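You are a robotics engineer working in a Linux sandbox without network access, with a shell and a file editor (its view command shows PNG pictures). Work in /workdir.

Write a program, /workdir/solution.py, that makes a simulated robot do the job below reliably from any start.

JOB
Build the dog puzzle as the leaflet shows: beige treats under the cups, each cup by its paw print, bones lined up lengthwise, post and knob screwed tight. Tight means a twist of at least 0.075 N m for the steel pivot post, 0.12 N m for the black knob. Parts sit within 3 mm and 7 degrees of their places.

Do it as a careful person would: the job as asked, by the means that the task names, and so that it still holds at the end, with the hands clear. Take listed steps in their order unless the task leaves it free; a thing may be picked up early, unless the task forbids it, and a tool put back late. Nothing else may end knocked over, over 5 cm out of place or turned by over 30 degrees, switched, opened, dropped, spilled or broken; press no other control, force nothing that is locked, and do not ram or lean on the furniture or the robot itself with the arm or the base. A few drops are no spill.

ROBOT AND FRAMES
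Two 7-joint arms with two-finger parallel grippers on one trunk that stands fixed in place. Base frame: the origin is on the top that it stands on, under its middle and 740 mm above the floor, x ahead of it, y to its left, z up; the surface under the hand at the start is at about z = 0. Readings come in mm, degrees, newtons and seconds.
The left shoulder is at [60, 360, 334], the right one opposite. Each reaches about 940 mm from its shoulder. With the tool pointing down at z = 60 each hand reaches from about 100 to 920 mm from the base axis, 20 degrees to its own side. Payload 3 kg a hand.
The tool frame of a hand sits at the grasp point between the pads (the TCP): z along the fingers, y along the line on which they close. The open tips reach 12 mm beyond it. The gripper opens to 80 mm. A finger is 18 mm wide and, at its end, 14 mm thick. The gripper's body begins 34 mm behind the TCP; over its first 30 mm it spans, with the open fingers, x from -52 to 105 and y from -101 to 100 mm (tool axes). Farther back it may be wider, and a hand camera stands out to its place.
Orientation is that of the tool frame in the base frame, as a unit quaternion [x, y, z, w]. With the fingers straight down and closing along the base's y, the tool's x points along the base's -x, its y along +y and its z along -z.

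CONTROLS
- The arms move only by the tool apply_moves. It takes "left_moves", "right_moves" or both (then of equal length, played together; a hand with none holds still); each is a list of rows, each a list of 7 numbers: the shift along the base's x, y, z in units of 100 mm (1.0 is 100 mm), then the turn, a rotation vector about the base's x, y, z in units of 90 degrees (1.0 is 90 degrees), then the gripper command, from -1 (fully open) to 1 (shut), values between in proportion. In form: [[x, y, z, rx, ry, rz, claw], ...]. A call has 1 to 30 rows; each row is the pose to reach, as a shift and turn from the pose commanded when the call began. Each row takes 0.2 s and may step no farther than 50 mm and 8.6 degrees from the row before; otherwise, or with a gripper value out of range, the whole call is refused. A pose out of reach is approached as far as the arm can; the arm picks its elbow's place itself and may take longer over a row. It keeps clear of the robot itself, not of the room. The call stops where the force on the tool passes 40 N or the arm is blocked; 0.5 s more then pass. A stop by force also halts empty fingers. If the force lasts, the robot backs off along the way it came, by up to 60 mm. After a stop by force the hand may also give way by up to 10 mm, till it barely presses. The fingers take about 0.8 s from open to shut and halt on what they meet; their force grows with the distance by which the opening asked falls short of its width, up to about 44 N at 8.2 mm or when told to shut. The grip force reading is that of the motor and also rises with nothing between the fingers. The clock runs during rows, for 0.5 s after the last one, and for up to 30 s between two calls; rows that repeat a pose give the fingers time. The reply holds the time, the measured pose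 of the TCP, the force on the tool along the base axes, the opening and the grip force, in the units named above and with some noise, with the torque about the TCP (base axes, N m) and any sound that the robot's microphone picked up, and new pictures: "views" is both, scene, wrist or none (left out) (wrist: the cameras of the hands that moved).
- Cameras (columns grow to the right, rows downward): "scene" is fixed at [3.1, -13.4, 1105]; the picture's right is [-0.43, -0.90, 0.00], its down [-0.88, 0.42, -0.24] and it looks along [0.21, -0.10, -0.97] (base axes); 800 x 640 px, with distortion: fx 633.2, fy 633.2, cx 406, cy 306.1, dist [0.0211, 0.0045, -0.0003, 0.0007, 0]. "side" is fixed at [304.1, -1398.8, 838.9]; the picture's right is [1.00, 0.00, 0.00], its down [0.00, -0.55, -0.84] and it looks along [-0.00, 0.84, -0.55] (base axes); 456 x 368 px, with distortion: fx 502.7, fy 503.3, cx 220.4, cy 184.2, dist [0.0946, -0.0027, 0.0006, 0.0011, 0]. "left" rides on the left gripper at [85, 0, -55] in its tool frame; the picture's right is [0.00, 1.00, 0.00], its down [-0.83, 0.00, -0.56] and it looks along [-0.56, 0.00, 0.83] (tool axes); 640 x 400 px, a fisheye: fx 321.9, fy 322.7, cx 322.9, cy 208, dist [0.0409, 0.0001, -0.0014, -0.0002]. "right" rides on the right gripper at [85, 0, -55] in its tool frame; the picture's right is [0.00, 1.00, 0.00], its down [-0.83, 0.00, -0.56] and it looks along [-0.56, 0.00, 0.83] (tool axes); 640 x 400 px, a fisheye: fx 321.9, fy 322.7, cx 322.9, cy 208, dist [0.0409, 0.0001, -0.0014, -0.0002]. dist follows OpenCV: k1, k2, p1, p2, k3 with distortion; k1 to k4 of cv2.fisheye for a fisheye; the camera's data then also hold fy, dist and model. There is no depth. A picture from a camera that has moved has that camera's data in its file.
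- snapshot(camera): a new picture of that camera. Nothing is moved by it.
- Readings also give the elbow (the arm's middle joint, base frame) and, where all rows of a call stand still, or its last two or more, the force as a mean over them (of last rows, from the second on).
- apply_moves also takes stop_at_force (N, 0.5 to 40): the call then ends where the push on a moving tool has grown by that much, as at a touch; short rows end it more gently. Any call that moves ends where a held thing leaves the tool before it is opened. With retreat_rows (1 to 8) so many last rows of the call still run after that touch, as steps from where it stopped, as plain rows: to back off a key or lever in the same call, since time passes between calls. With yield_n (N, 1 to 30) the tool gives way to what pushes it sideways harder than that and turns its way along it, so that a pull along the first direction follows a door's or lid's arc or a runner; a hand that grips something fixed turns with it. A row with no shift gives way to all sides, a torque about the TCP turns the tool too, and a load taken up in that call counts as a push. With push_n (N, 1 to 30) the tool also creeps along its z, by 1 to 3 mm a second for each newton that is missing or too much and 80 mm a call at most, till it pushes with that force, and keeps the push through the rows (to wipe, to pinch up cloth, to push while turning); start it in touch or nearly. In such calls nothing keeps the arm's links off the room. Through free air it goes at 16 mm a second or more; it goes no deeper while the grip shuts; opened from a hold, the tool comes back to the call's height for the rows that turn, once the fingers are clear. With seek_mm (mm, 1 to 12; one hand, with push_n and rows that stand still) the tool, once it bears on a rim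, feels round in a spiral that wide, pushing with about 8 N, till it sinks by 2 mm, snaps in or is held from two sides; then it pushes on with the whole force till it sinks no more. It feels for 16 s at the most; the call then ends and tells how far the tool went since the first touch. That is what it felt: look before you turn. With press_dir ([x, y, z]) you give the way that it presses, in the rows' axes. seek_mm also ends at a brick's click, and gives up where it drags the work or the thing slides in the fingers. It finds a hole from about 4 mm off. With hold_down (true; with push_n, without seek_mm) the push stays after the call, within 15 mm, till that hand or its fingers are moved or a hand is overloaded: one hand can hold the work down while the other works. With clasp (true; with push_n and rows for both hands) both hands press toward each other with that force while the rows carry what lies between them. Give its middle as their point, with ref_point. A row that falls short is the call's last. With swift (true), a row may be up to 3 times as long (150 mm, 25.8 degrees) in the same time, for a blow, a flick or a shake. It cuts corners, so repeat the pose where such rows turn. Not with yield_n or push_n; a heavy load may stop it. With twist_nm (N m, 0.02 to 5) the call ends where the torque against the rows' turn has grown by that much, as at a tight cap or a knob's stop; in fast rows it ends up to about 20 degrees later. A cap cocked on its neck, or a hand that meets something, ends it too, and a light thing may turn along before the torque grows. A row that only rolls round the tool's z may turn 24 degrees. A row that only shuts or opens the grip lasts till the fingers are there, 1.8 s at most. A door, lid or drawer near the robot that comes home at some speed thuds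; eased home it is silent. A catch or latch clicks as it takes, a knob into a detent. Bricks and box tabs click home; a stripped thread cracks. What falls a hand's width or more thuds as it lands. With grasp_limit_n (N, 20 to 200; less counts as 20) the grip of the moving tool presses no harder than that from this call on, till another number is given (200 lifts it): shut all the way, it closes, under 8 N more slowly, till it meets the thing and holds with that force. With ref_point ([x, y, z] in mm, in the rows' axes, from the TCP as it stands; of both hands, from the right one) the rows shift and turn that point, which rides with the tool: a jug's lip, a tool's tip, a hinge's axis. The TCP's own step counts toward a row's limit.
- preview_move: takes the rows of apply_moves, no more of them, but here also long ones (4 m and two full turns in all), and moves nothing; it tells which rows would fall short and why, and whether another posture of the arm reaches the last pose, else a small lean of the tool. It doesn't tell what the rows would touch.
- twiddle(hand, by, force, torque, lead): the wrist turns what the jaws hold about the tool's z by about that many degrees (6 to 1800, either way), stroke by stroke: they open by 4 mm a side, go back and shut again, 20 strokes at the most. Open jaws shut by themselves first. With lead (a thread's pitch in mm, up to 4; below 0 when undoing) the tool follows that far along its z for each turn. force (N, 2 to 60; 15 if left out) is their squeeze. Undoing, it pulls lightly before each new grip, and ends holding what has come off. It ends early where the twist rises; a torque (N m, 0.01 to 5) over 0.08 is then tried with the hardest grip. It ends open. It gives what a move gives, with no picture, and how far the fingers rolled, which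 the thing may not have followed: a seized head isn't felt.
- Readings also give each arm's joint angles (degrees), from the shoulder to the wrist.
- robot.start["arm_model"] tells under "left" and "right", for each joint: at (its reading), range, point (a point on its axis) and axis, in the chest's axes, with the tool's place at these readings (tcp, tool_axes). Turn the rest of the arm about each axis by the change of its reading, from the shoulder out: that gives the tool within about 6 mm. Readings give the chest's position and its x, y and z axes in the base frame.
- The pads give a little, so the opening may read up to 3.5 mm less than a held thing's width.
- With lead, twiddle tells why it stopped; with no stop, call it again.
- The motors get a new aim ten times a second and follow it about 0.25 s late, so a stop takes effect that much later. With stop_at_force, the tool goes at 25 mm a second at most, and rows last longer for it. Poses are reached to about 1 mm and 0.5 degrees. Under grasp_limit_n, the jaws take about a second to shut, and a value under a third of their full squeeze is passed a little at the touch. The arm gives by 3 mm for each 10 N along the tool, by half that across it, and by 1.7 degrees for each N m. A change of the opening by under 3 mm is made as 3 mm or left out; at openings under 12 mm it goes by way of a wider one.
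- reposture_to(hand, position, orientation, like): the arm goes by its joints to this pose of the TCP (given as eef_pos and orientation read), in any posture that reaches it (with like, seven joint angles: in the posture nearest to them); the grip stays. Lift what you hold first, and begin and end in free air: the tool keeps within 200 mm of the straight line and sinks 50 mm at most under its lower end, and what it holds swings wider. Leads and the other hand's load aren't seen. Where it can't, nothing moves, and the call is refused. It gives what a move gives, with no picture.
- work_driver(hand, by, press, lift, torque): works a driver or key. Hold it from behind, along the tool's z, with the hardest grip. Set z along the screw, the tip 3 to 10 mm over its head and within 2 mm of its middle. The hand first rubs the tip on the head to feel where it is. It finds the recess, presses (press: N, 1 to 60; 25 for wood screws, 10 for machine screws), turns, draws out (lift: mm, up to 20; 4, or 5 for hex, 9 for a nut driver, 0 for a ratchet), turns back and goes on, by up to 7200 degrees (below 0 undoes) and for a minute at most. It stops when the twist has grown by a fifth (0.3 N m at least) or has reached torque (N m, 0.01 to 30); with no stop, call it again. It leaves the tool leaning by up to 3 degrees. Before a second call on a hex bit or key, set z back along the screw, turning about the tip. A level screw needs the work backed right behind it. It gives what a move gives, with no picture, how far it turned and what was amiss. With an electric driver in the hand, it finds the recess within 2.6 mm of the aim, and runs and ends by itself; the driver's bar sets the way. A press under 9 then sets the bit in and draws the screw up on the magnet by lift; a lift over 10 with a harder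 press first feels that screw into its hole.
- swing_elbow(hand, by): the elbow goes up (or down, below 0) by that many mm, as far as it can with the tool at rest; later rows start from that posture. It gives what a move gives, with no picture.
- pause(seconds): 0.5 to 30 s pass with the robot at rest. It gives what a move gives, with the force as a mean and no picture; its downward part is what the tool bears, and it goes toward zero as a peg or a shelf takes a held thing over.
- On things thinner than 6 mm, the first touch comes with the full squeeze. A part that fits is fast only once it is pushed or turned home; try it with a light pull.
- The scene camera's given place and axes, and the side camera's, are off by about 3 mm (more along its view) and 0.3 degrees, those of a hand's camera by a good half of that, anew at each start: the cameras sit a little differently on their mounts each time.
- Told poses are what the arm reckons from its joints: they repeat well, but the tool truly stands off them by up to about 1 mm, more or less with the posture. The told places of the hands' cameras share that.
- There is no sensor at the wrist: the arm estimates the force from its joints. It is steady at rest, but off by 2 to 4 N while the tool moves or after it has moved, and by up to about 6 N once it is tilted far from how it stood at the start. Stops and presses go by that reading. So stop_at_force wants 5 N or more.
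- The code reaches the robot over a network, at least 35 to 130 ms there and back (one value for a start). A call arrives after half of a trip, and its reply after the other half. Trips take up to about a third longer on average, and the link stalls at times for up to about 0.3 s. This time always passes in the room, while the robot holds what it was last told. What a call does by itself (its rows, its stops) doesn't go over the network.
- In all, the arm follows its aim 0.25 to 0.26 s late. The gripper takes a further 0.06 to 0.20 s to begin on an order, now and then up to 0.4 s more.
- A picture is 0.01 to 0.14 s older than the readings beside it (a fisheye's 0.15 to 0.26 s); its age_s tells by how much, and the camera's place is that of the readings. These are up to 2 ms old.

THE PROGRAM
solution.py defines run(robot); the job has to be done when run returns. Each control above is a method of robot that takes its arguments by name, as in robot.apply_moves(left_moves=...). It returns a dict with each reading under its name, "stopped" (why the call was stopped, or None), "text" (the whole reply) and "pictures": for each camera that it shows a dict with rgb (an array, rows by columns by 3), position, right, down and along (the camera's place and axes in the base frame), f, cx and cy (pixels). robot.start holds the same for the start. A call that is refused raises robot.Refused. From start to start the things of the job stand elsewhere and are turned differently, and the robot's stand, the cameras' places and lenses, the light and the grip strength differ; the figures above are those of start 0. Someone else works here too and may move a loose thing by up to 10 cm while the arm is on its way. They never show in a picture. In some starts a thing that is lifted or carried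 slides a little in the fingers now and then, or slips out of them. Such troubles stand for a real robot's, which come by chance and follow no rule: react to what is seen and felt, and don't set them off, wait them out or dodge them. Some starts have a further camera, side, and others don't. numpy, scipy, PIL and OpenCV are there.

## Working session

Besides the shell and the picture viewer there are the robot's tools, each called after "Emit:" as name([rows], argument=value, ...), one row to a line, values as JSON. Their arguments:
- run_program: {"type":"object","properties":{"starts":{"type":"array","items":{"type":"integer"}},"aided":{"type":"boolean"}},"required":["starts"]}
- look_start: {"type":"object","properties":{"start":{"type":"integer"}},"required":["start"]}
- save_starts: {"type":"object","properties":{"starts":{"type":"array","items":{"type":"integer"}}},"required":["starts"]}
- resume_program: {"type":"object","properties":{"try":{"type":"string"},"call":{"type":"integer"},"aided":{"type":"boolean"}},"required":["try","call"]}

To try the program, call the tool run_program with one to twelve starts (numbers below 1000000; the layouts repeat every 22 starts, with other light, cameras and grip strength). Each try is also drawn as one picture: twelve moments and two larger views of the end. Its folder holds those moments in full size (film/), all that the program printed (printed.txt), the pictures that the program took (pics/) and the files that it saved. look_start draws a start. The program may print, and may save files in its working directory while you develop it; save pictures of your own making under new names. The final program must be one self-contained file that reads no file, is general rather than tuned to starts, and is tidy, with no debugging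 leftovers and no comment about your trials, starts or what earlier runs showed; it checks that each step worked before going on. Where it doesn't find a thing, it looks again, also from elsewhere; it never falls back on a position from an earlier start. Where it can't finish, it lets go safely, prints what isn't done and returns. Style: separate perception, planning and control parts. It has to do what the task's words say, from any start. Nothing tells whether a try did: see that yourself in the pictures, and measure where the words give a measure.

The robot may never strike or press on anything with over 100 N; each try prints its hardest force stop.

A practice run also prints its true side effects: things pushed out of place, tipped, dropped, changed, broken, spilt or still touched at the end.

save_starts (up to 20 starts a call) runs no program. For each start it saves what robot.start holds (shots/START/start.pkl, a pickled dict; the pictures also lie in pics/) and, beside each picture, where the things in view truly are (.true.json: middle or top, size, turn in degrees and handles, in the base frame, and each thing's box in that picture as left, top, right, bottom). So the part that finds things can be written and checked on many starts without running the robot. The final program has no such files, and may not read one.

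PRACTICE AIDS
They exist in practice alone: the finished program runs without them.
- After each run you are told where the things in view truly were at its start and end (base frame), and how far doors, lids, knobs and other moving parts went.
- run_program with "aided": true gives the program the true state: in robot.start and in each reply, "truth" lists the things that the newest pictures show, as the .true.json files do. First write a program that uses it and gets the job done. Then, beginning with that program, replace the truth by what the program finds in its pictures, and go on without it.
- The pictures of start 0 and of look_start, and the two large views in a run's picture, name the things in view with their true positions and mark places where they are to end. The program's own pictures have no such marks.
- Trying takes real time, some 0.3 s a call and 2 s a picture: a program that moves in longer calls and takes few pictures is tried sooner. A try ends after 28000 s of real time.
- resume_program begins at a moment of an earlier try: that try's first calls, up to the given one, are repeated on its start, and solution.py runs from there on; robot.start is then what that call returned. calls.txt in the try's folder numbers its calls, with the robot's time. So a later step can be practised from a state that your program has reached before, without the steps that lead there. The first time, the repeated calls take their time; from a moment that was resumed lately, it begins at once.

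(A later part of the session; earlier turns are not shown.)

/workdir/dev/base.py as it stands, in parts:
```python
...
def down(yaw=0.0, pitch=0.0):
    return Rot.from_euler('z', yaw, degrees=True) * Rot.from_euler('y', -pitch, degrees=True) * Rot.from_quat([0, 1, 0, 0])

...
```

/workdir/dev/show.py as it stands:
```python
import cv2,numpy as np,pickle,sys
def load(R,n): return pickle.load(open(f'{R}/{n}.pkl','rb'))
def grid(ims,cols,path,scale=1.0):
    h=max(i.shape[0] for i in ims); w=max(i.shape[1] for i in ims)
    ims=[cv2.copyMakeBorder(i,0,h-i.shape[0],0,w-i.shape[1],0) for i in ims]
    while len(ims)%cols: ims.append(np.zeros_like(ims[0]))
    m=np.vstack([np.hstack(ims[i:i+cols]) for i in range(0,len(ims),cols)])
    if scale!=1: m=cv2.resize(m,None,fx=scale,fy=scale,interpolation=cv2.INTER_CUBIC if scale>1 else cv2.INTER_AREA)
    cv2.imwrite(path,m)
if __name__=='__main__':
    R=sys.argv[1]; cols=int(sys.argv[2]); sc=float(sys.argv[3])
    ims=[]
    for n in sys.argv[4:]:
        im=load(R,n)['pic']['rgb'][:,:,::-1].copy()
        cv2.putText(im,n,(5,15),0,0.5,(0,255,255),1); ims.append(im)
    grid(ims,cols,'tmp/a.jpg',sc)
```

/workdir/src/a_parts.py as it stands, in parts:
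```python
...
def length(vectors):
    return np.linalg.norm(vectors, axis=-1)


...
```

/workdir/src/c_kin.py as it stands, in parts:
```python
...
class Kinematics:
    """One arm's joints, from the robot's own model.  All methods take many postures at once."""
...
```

View /workdir/runs/031_start138/film.png

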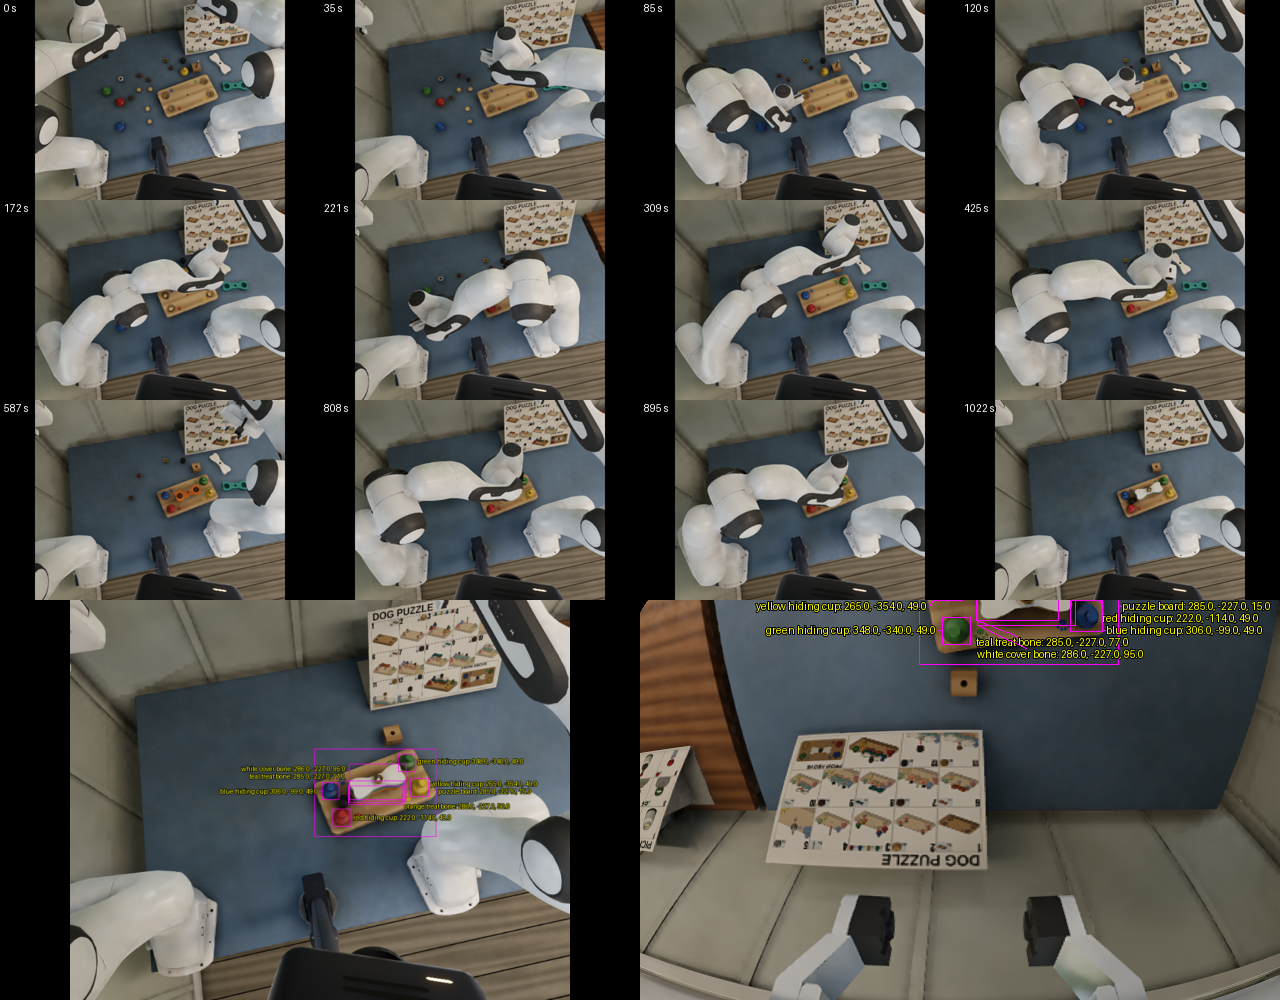

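```bash
cd /workdir && awk '{n=substr($1,2)+0} n>=356 && n<=392' runs/031_start138/log.txt | cut -c1-190
```

```text
#357 t770 base board [-0.4 -0.1 -0.1] 0.02 0.97 0.40
#357 t770 rest collar [-1.1 -1.2 -3.2] 0.00 0.78 1.00
#357 t770 STEP 18 knob
#357 t770 plan knob [518.7 -262.2 0.0] left 1.16 -165.00 Grip(width=33, pitch=0, offset=0.0, side=0.0, skew=0.0) [53.6 59.0 -0.0 62.2 0.0 58.8 -111.4] -140.24 direct
#359 t774 seen [518.9 -261.8 0.0] 0.41 0.47 False
#361 t779 bottom [519.3 -262.1 0.5] 0.82 1.00 [0.1 0.5 15.5]
#362 t780 grip 33.90 33.70
#365 t784 SLIP reposture_to left [519.0 -262.4 90.9] from [518.9 -262.2 90.7] w 0.00
#365 t784 SWING [-17.6 38.5 3.4 -46.4 -3.5 8.1 -38.8] [17.6 -38.5 -3.4 46.4 3.5 -8.1 38.8] 1.00
#365 t784 PRINT the left arm was stopped: stopped (left hand): the held thing left the tool; the commanded pose is now the measured one
#368 t788 plan knob [545.6 -279.4 0.0] left 8.56 -60.00 Grip(width=33, pitch=8, offset=0.0, side=0.0, skew=0.0) [52.7 61.0 -0.0 60.4 1.4 50.6 -8.1] -110.24 direct
#372 t796 seen [545.6 -279.4 0.0] 0.17 0.00 True
#374 t801 bottom [545.1 -279.8 0.1] 0.56 1.00 [2.2 -0.9 16.9]
#375 t803 grip 34.30 33.70
#379 t809 held [-0.2 -0.4 0.0] [0.1 -0.5 -0.0] 0.22 0.79 34.30
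#379 t809 base board [0.3 0.0 0.2] -0.12 0.99 0.37
#382 t814 lower False -0.16 [-0.3 -0.4 -0.2] [-1.4 -0.1 3.6]
#387 t821 base board [0.2 0.0 0.4] 0.01 0.98 0.42
#389 t828 twiddle False 0.00 the jaws are shut, and hold nothing [285.5 -226.9 141.6] -110.11 [69.4 27.7 -0.4 109.6 0.4 42.7 -41.3]
#390 t830 twiddle False 0.00 the jaws are shut, and hold nothing [285.5 -226.9 141.6] -110.11 [69.4 27.7 -0.4 109.6 0.4 42.7 -41.3]
#391 t832 twiddle False 0.00 the jaws are shut, and hold nothing [285.5 -226.9 141.6] -110.11 [69.4 27.7 -0.4 109.6 0.4 42.7 -41.3]
#392 t834 twiddle False 0.00 the jaws are shut, and hold nothing [285.5 -226.9 141.6] -110.11 [69.4 27.7 -0.4 109.6 0.4 42.7 -41.3]
```

```bash
cd /workdir
for s in 131 139 143 153; do echo == $s; a=$(grep -n "STEP 10" runs/031_start$s/log.txt | cut -d: -f1); tail -n +$a runs/031_start$s/log.txt | head -14 | cut -c1-215; done
```

```text
== 131
#199 t468 STEP 10 orange bone
#199 t468 plan orange bone [130.5 -528.6 0.0] right 32.33 4.63 Grip(width=55.0, pitch=-31, offset=57.0, side=0.0, skew=0.0) [-148.4 54.3 92.8 169.0 -72.5 85.8 11.3] 180.00 [295.0 39.1 0.0]
#203 t486 REFUSED reposture_to it found no way there; nothing moved
#205 t488 REFUSED reposture_to it found no way there; nothing moved
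#208 t492 REFUSED reposture_to it found no way there; nothing moved
#211 t495 REFUSED reposture_to it found no way there; nothing moved
#211 t495 PRINT the right arm has no clear way
#214 t498 plan orange bone [131.2 -529.0 0.0] right 41.43 -17.33 Grip(width=34, pitch=-38, offset=0.0, side=0.0, skew=-22) [-158.8 47.6 91.6 168.2 -64.0 84.9 17.2] -0.00 [295.0 39.1 0.0]
#215 t498 REFUSED reposture_to it found no way there; nothing moved
#218 t510 REFUSED reposture_to it found no way there; nothing moved
#221 t512 REFUSED reposture_to it found no way there; nothing moved
#224 t515 REFUSED reposture_to it found no way there; nothing moved
#224 t515 PRINT the right arm has no clear way
#227 t518 plan orange bone [131.2 -529.0 0.0] right 55.30 162.67 Grip(width=34, pitch=0, offset=0.0, side=0.0, skew=-22) [31.1 -11.4 -82.9 167.8 139.6 -17.7 4.7] 180.00 [295.0 39.1 0.0]
== 139
#182 t432 STEP 10 orange bone
#182 t432 plan orange bone [182.9 -473.6 0.0] right 36.81 -18.48 Grip(width=34, pitch=-38, offset=0.0, side=0.0, skew=0.0) [-142.7 60.4 86.9 166.7 -61.9 91.1 34.4] 96.70 direct
#186 t443 REFUSED reposture_to it found no way there; nothing moved
#189 t448 REFUSED reposture_to it found no way there; nothing moved
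#192 t450 REFUSED reposture_to it found no way there; nothing moved
#195 t453 REFUSED reposture_to it found no way there; nothing moved
#195 t453 PRINT the right arm has no clear way
#198 t457 plan orange bone [181.8 -475.6 0.0] right 42.05 161.40 Grip(width=34, pitch=16, offset=0.0, side=0.0, skew=0.0) [-69.5 13.9 39.7 157.9 155.6 -29.6 12.5] 96.70 direct
#203 t470 seen [181.6 -475.2 0.0] 0.77 0.46 False
#205 t475 bottom [181.2 -475.0 -0.4] 0.79 0.97 [5.0 -0.0 19.2]
#206 t476 grip 33.80 29.40
#209 t481 held [-0.2 -0.1 0.1] [0.1 -0.0 -0.1] 0.79 0.75 33.80
#210 t481 REFUSED reposture_to it found no way there; nothing moved
#215 t492 held [0.1 -0.2 -0.0] [0.0 0.1 0.1] 0.80 0.75 33.80
== 143
#233 t542 STEP 10 orange bone
#233 t542 plan orange bone [189.6 -471.7 0.0] right 40.84 11.00 Grip(width=34, pitch=-38, offset=0.0, side=0.0, skew=-22) [-133.8 48.3 92.9 170.5 -65.1 85.5 17.1] -0.00 [495.0 116.1 0.0]
#237 t557 REFUSED reposture_to it found no way there; nothing moved
#239 t559 REFUSED reposture_to it found no way there; nothing moved
#242 t563 REFUSED reposture_to it found no way there; nothing moved
#245 t566 REFUSED reposture_to it found no way there; nothing moved
#245 t566 PRINT the right arm has no clear way
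#248 t570 plan orange bone [188.3 -472.4 0.0] right 44.03 -147.08 Grip(width=55.0, pitch=0, offset=-57.0, side=0.0, skew=0.0) [-126.6 -15.3 85.2 167.8 -130.6 -20.3 -122.0] 180.00 [495.0 116.1 0.0]
#249 t570 REFUSED reposture_to it found no way there; nothing moved
#253 t583 REFUSED reposture_to it found no way there; nothing moved
#256 t585 REFUSED reposture_to it found no way there; nothing moved
#259 t588 REFUSED reposture_to it found no way there; nothing moved
#259 t588 PRINT the right arm has no clear way
#262 t592 plan orange bone [188.3 -472.4 0.0] right 45.11 32.92 Grip(width=55.0, pitch=0, offset=57.0, side=0.0, skew=0.0) [76.8 -15.2 -85.2 167.8 130.8 -20.3 -173.8] 180.00 [495.0 116.1 0.0]
== 153
#188 t450 STEP 10 orange bone
#188 t450 plan orange bone [132.3 -531.4 0.0] right 21.44 -175.60 Grip(width=55.0, pitch=8, offset=-57.0, side=0.0, skew=0.0) [-93.2 13.1 59.0 159.2 140.2 -25.8 -1.0] 180.00 [295.0 39.1 0.0]
#192 t465 SWING [11.9 -0.3 -11.8 0.0 -0.7 0.3 0.9] [-25.7 11.4 15.9 12.2 35.1 -32.1 -1.6] 2.40
#194 t470 seen [131.6 -530.9 0.0] 0.85 0.90 False
#196 t474 bottom [131.5 -531.0 -0.1] 0.83 0.50 [-54.1 -0.2 26.0]
#197 t476 grip 51.60 29.90
#199 t479 held [0.3 0.3 -0.3] [-0.0 0.1 -0.6] 0.81 0.41 51.60
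#201 t482 REFUSED reposture_to it found no way there; nothing moved
#203 t484 REFUSED reposture_to it found no way there; nothing moved
#205 t485 REFUSED reposture_to it found no way there; nothing moved
#207 t488 REFUSED reposture_to it found no way there; nothing moved
#207 t488 PRINT the right arm has no clear way
#210 t491 REFUSED reposture_to it found no way there; nothing moved
#212 t493 REFUSED reposture_to it found no way there; nothing moved
```

```bash
cd /workdir && cat > dev/refus.py <<'EOF'
import sys; sys.path.insert(0,'dev')
from replay import *
def all_repostures(pats):
    out=[]
    for R in pats:
      for d in sorted(glob.glob(f'runs/{R}*')):
        if not os.path.exists(d+'/rec.pkl'): continue
        rec=pickle.load(open(d+'/rec.pkl','rb')); last=rec[0][2]
        K={s:Kinematics(rec[0][2],s) for s in('left','right')}
        for n,(name,kw,r) in enumerate(rec):
            if name=='reposture_to':
                s=kw['hand']; out.append(dict(run=os.path.basename(d),n=n,side=s,K=K[s],q0=np.array(last[s+'_joint angles']),q1=np.array(kw['like']),p0=np.array(last[s+'_eef_pos']),p1=np.array(kw['position']),ok=isinstance(r,dict),w=last[s+'_gripper_width'],f=last[s+'_finger_force'],msg=r if isinstance(r,str) else ''))
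            if isinstance(r,dict) and 'time_s' in r: last=r
    return out
if __name__=='__main__':
    A=all_repostures(sys.argv[1:]); print(len(A),sum(not a['ok'] for a in A),set(a['msg'] for a in A))
    for a in A:
        if a['run'][4:] in('start131','start143') and a['run'][:3]=='031' and a['n']>195 and (max(a['q1'][3],a['q0'][3])>150 and a['side']=='right'):
            r=lambda p:length(p[:2]-a['K'].shoulder[:2])
            print(a['run'][9:],a['n'],'ok ' if a['ok'] else 'REF',a['q0'].round().astype(int),a['q1'].round().astype(int),f"r {r(a['p0']):.0f}->{r(a['p1']):.0f} z {a['p0'][2]:.0f}->{a['p1'][2]:.0f}")
EOF
python3 dev/refus.py 029 030 031 | cut -c1-150; python3 - <<'EOF'
import pickle
r=pickle.load(open('/workdir/runs/031_start131/rec.pkl','rb'))[0][2]
print(r['arm_model']['right']['range'])
EOF
```

```text
2523 54 {'', 'it found no way there; nothing moved'}
131 203 REF [-72  11  47 140 -36  94   9] [-148   54   93  169  -73   86   11] r 314->208 z 189->95
131 205 REF [-72   1  48 140 -32  97   1] [-156   58  107  170  -63   92    7] r 314->208 z 239->145
131 207 ok  [-66  -8  51 140 -21 103  -1] [-143   54   97  158  -66   90    5] r 282->278 z 278->135
131 208 REF [-144   53   97  158  -65   89    5] [-148   54   93  169  -73   86   11] r 277->208 z 135->95
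131 209 ok  [-144   53   97  158  -65   89    5] [-132   48   99  133  -56   99   -7] r 277->407 z 135->235
131 210 ok  [-132   47   98  133  -55   98   -8] [-148   29   93  154  -73   86   11] r 407->339 z 235->151
131 211 REF [-149   28   93  154  -72   84   11] [-148   54   93  169  -73   86   11] r 339->208 z 150->95
131 215 REF [-158   34  105  154  -70   92    7] [-159   48   92  168  -64   85   17] r 340->183 z 192->95
131 216 ok  [-158   34  105  154  -70   92    7] [-162   38  122  157  -59  100   11] r 340->288 z 192->232
131 217 ok  [-156   44  117  157  -62  106   14] [-155   48   96  157  -58   91   11] r 288->253 z 232->135
131 218 REF [-156   48   96  158  -58   91   11] [-159   48   92  168  -64   85   17] r 253->183 z 135->95
131 219 ok  [-156   48   96  158  -58   91   11] [-150   46   95  145  -54   96    5] r 253->323 z 135->175
131 220 ok  [-150   44   95  145  -53   95    4] [-155   48   96  157  -58   91   11] r 323->253 z 175->135
131 221 REF [-155   46   96  157  -57   90   10] [-159   48   92  168  -64   85   17] r 254->183 z 135->95
131 222 ok  [-155   46   96  157  -57   90   10] [-145   42   96  133  -50  101   -2] r 254->384 z 135->235
131 223 ok  [-144   41   96  132  -49  101   -3] [-159   23   92  153  -64   85   17] r 385->323 z 235->154
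131 224 REF [-159   22   92  153  -64   84   17] [-159   48   92  168  -64   85   17] r 323->183 z 155->95
131 228 ok  [-158   22   91  153  -64   84   17] [-158   17   91  141  -64   84   17] r 323->415 z 154->217
131 229 ok  [-157   17   90  141  -64   84   17] [-64   3   4 155  38  33  11] r 415->380 z 217->108
131 230 REF [-66   3   6 154  38  33  11] [ 31 -11 -83 168 140 -18   5] r 380->183 z 108->92
131 231 ok  [-66   3   6 154  38  33  11] [-66  -6   5 155  32  41  17] r 380->380 z 108->158
131 232 ok  [-66  -6   5 155  32  41  17] [-32 -14 -24 161  89   5   7] r 381->400 z 158->187
131 233 REF [-33 -14 -24 161  87   5   9] [  1 -21 -54 167 145 -30  -3] r 400->183 z 188->142
131 234 ok  [-33 -14 -24 161  87   5   9] [-63 -34  -2 166  37  22  57] r 400->400 z 188->298
131 235 ok  [-63 -34  -2 166  37  22  57] [ 31 -16 -83 156 140 -18   5] r 400->293 z 298->124
131 236 REF [ 30 -17 -82 156 137 -18   8] [ 31 -11 -83 168 140 -18   5] r 293->183 z 124->92
131 237 ok  [ 30 -17 -82 156 137 -18   8] [  2 -20  -6 164 161 -26  33] r 293->229 z 124->184
131 238 ok  [  3 -20  -6 164 160 -26  35] [ 31 -36 -83 153 140 -18   5] r 229->326 z 184->147
131 239 REF [ 31 -38 -82 154 135 -18  10] [ 31 -11 -83 168 140 -18   5] r 326->183 z 147->92
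131 243 REF [ 24 -42 -71 151 141 -28   7] [   3  -22  -55  167  143  -31 -181] r 327->183 z 200->142
131 244 ok  [ 24 -42 -71 151 141 -28   7] [ 15 -41 -50 157 150 -29  13] r 327->293 z 200->240
131 245 REF [ 15 -42 -50 157 148 -29  15] [   3  -22  -55  167  143  -31 -181] r 293->183 z 239->142
131 246 ok  [ 15 -42 -50 157 148 -29  15] [ 12 -43 -30 159 158 -32  24] r 293->272 z 239->279
131 247 ok  [ 13 -44 -30 159 156 -32  25] [  30  -17  -82  156  137  -18 -173] r 272->293 z 279->124
131 248 REF [  30  -19  -79  158  130  -19 -164] [  30  -12  -82  168  137  -18 -173] r 293->183 z 124->92
131 249 ok  [  30  -19  -79  158  130  -19 -164] [  10  -21  -11  164  155  -27 -139] r 293->229 z 124->185
131 250 ok  [  11  -21  -12  164  155  -27 -139] [  30  -37  -82  153  137  -18 -173] r 229->327 z 185->149
131 251 REF [  30  -38  -81  154  136  -18 -171] [  30  -12  -82  168  137  -18 -173] r 328->183 z 149->92
131 261 ok  [  24  -43  -71  152  140  -28 -172] [  19  -40  -53  141  105    5 -128] r 327->516 z 200->410
143 237 REF [-61   7  43 141 -32  93  10] [-134   48   93  170  -65   85   17] r 304->171 z 197->95
143 239 REF [-60  -2  42 140 -28  97   3] [-144   53  109  171  -56   93   13] r 305->171 z 247->145
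143 241 ok  [-54  -8  46 139 -19 104   3] [-131   49   97  160  -59   91   11] r 281->241 z 288->135
143 242 REF [-131   48   97  160  -58   90   10] [-134   48   93  170  -65   85   17] r 241->171 z 135->95
143 243 ok  [-131   48   97  160  -58   90   10] [-121   43   99  135  -50  102   -2] r 241->371 z 135->235
143 244 ok  [-121   42   99  135  -50  101   -3] [-134   23   93  155  -65   85   17] r 371->310 z 235->150
143 245 REF [-134   22   93  156  -65   85   17] [-134   48   93  170  -65   85   17] r 310->171 z 150->95
143 249 REF [-148   31  110  155  -64   95   13] [-137    8   98  162  -97   38  -54] r 310->363 z 200->108
143 250 ok  [-148   31  110  155  -64   95   13] [-154   37  121  154  -61  104    9] r 310->311 z 200->251
143 251 ok  [-152   39  119  154  -62  106   10] [-141    8  103  155  -96   42  -56] r 310->426 z 251->153
143 252 ok  [-140    9  102  155  -96   43  -56] [-127  -20   85  156 -131  -20 -122] r 426->300 z 153->123
143 253 REF [-127  -20   85  156 -130  -20 -123] [-127  -15   85  168 -131  -20 -122] r 300->194 z 123->92
143 254 ok  [-127  -20   85  156 -130  -20 -123] [-127  -26   85  144 -130  -20 -123] r 300->400 z 123->174
143 255 ok  [-127  -26   85  144 -130  -21 -123] [-127  -20   85  156 -131  -20 -122] r 400->300 z 174->123
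143 256 REF [-126  -20   84  156 -130  -20 -123] [-127  -15   85  168 -131  -20 -122] r 299->194 z 123->92
143 257 ok  [-126  -20   84  156 -130  -20 -123] [-126  -32   84  131 -130  -20 -123] r 299->494 z 123->248
143 259 REF [-126  -28   85  143 -130  -20 -122] [-127  -15   85  168 -131  -20 -122] r 408->194 z 179->92
143 264 ok  [ -72  -26   38  148  -65  -23 -135] [ -23  -23   -3  155    0  -22 -147] r 513->519 z 406->474
143 265 REF [ -25  -23   -1  155   -4  -23 -144] [  77  -15  -85  168  131  -20 -174] r 519->194 z 474->92
143 266 ok  [ -25  -23   -1  155   -4  -23 -144] [ -24  -27   -2  151   -4  -14 -144] r 519->519 z 474->524
143 267 ok  [ -25  -27   -2  150   -5  -14 -143] [  77  -20  -85  156  131  -20 -174] r 519->300 z 524->123
143 268 REF [  76  -23  -83  158  124  -22 -165] [  77  -15  -85  168  131  -20 -174] r 300->194 z 123->92
143 269 ok  [  76  -23  -83  158  124  -22 -165] [  74  -22  -65  156  135  -27 -162] r 300->295 z 123->163
143 270 ok  [  75  -24  -66  157  131  -28 -157] [  77  -20  -85  156  131  -20 -174] r 296->300 z 163->123
143 271 REF [  76  -23  -84  157  124  -22 -166] [  77  -15  -85  168  131  -20 -174] r 300->194 z 123->92
143 272 ok  [  76  -23  -84  157  124  -22 -166] [  76  -35  -84  132  124  -22 -166] r 300->493 z 123->245
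143 274 REF [  76  -29  -84  144  124  -21 -167] [  77  -15  -85  168  131  -20 -174] r 408->194 z 179->92
[[-164.0, 164.0], [-99.0, 99.0], [-164.0, 164.0], [6.0, 174.0], [-164.0, 164.0], [-33.0, 179.0], [-209.0, 119.0]]
```

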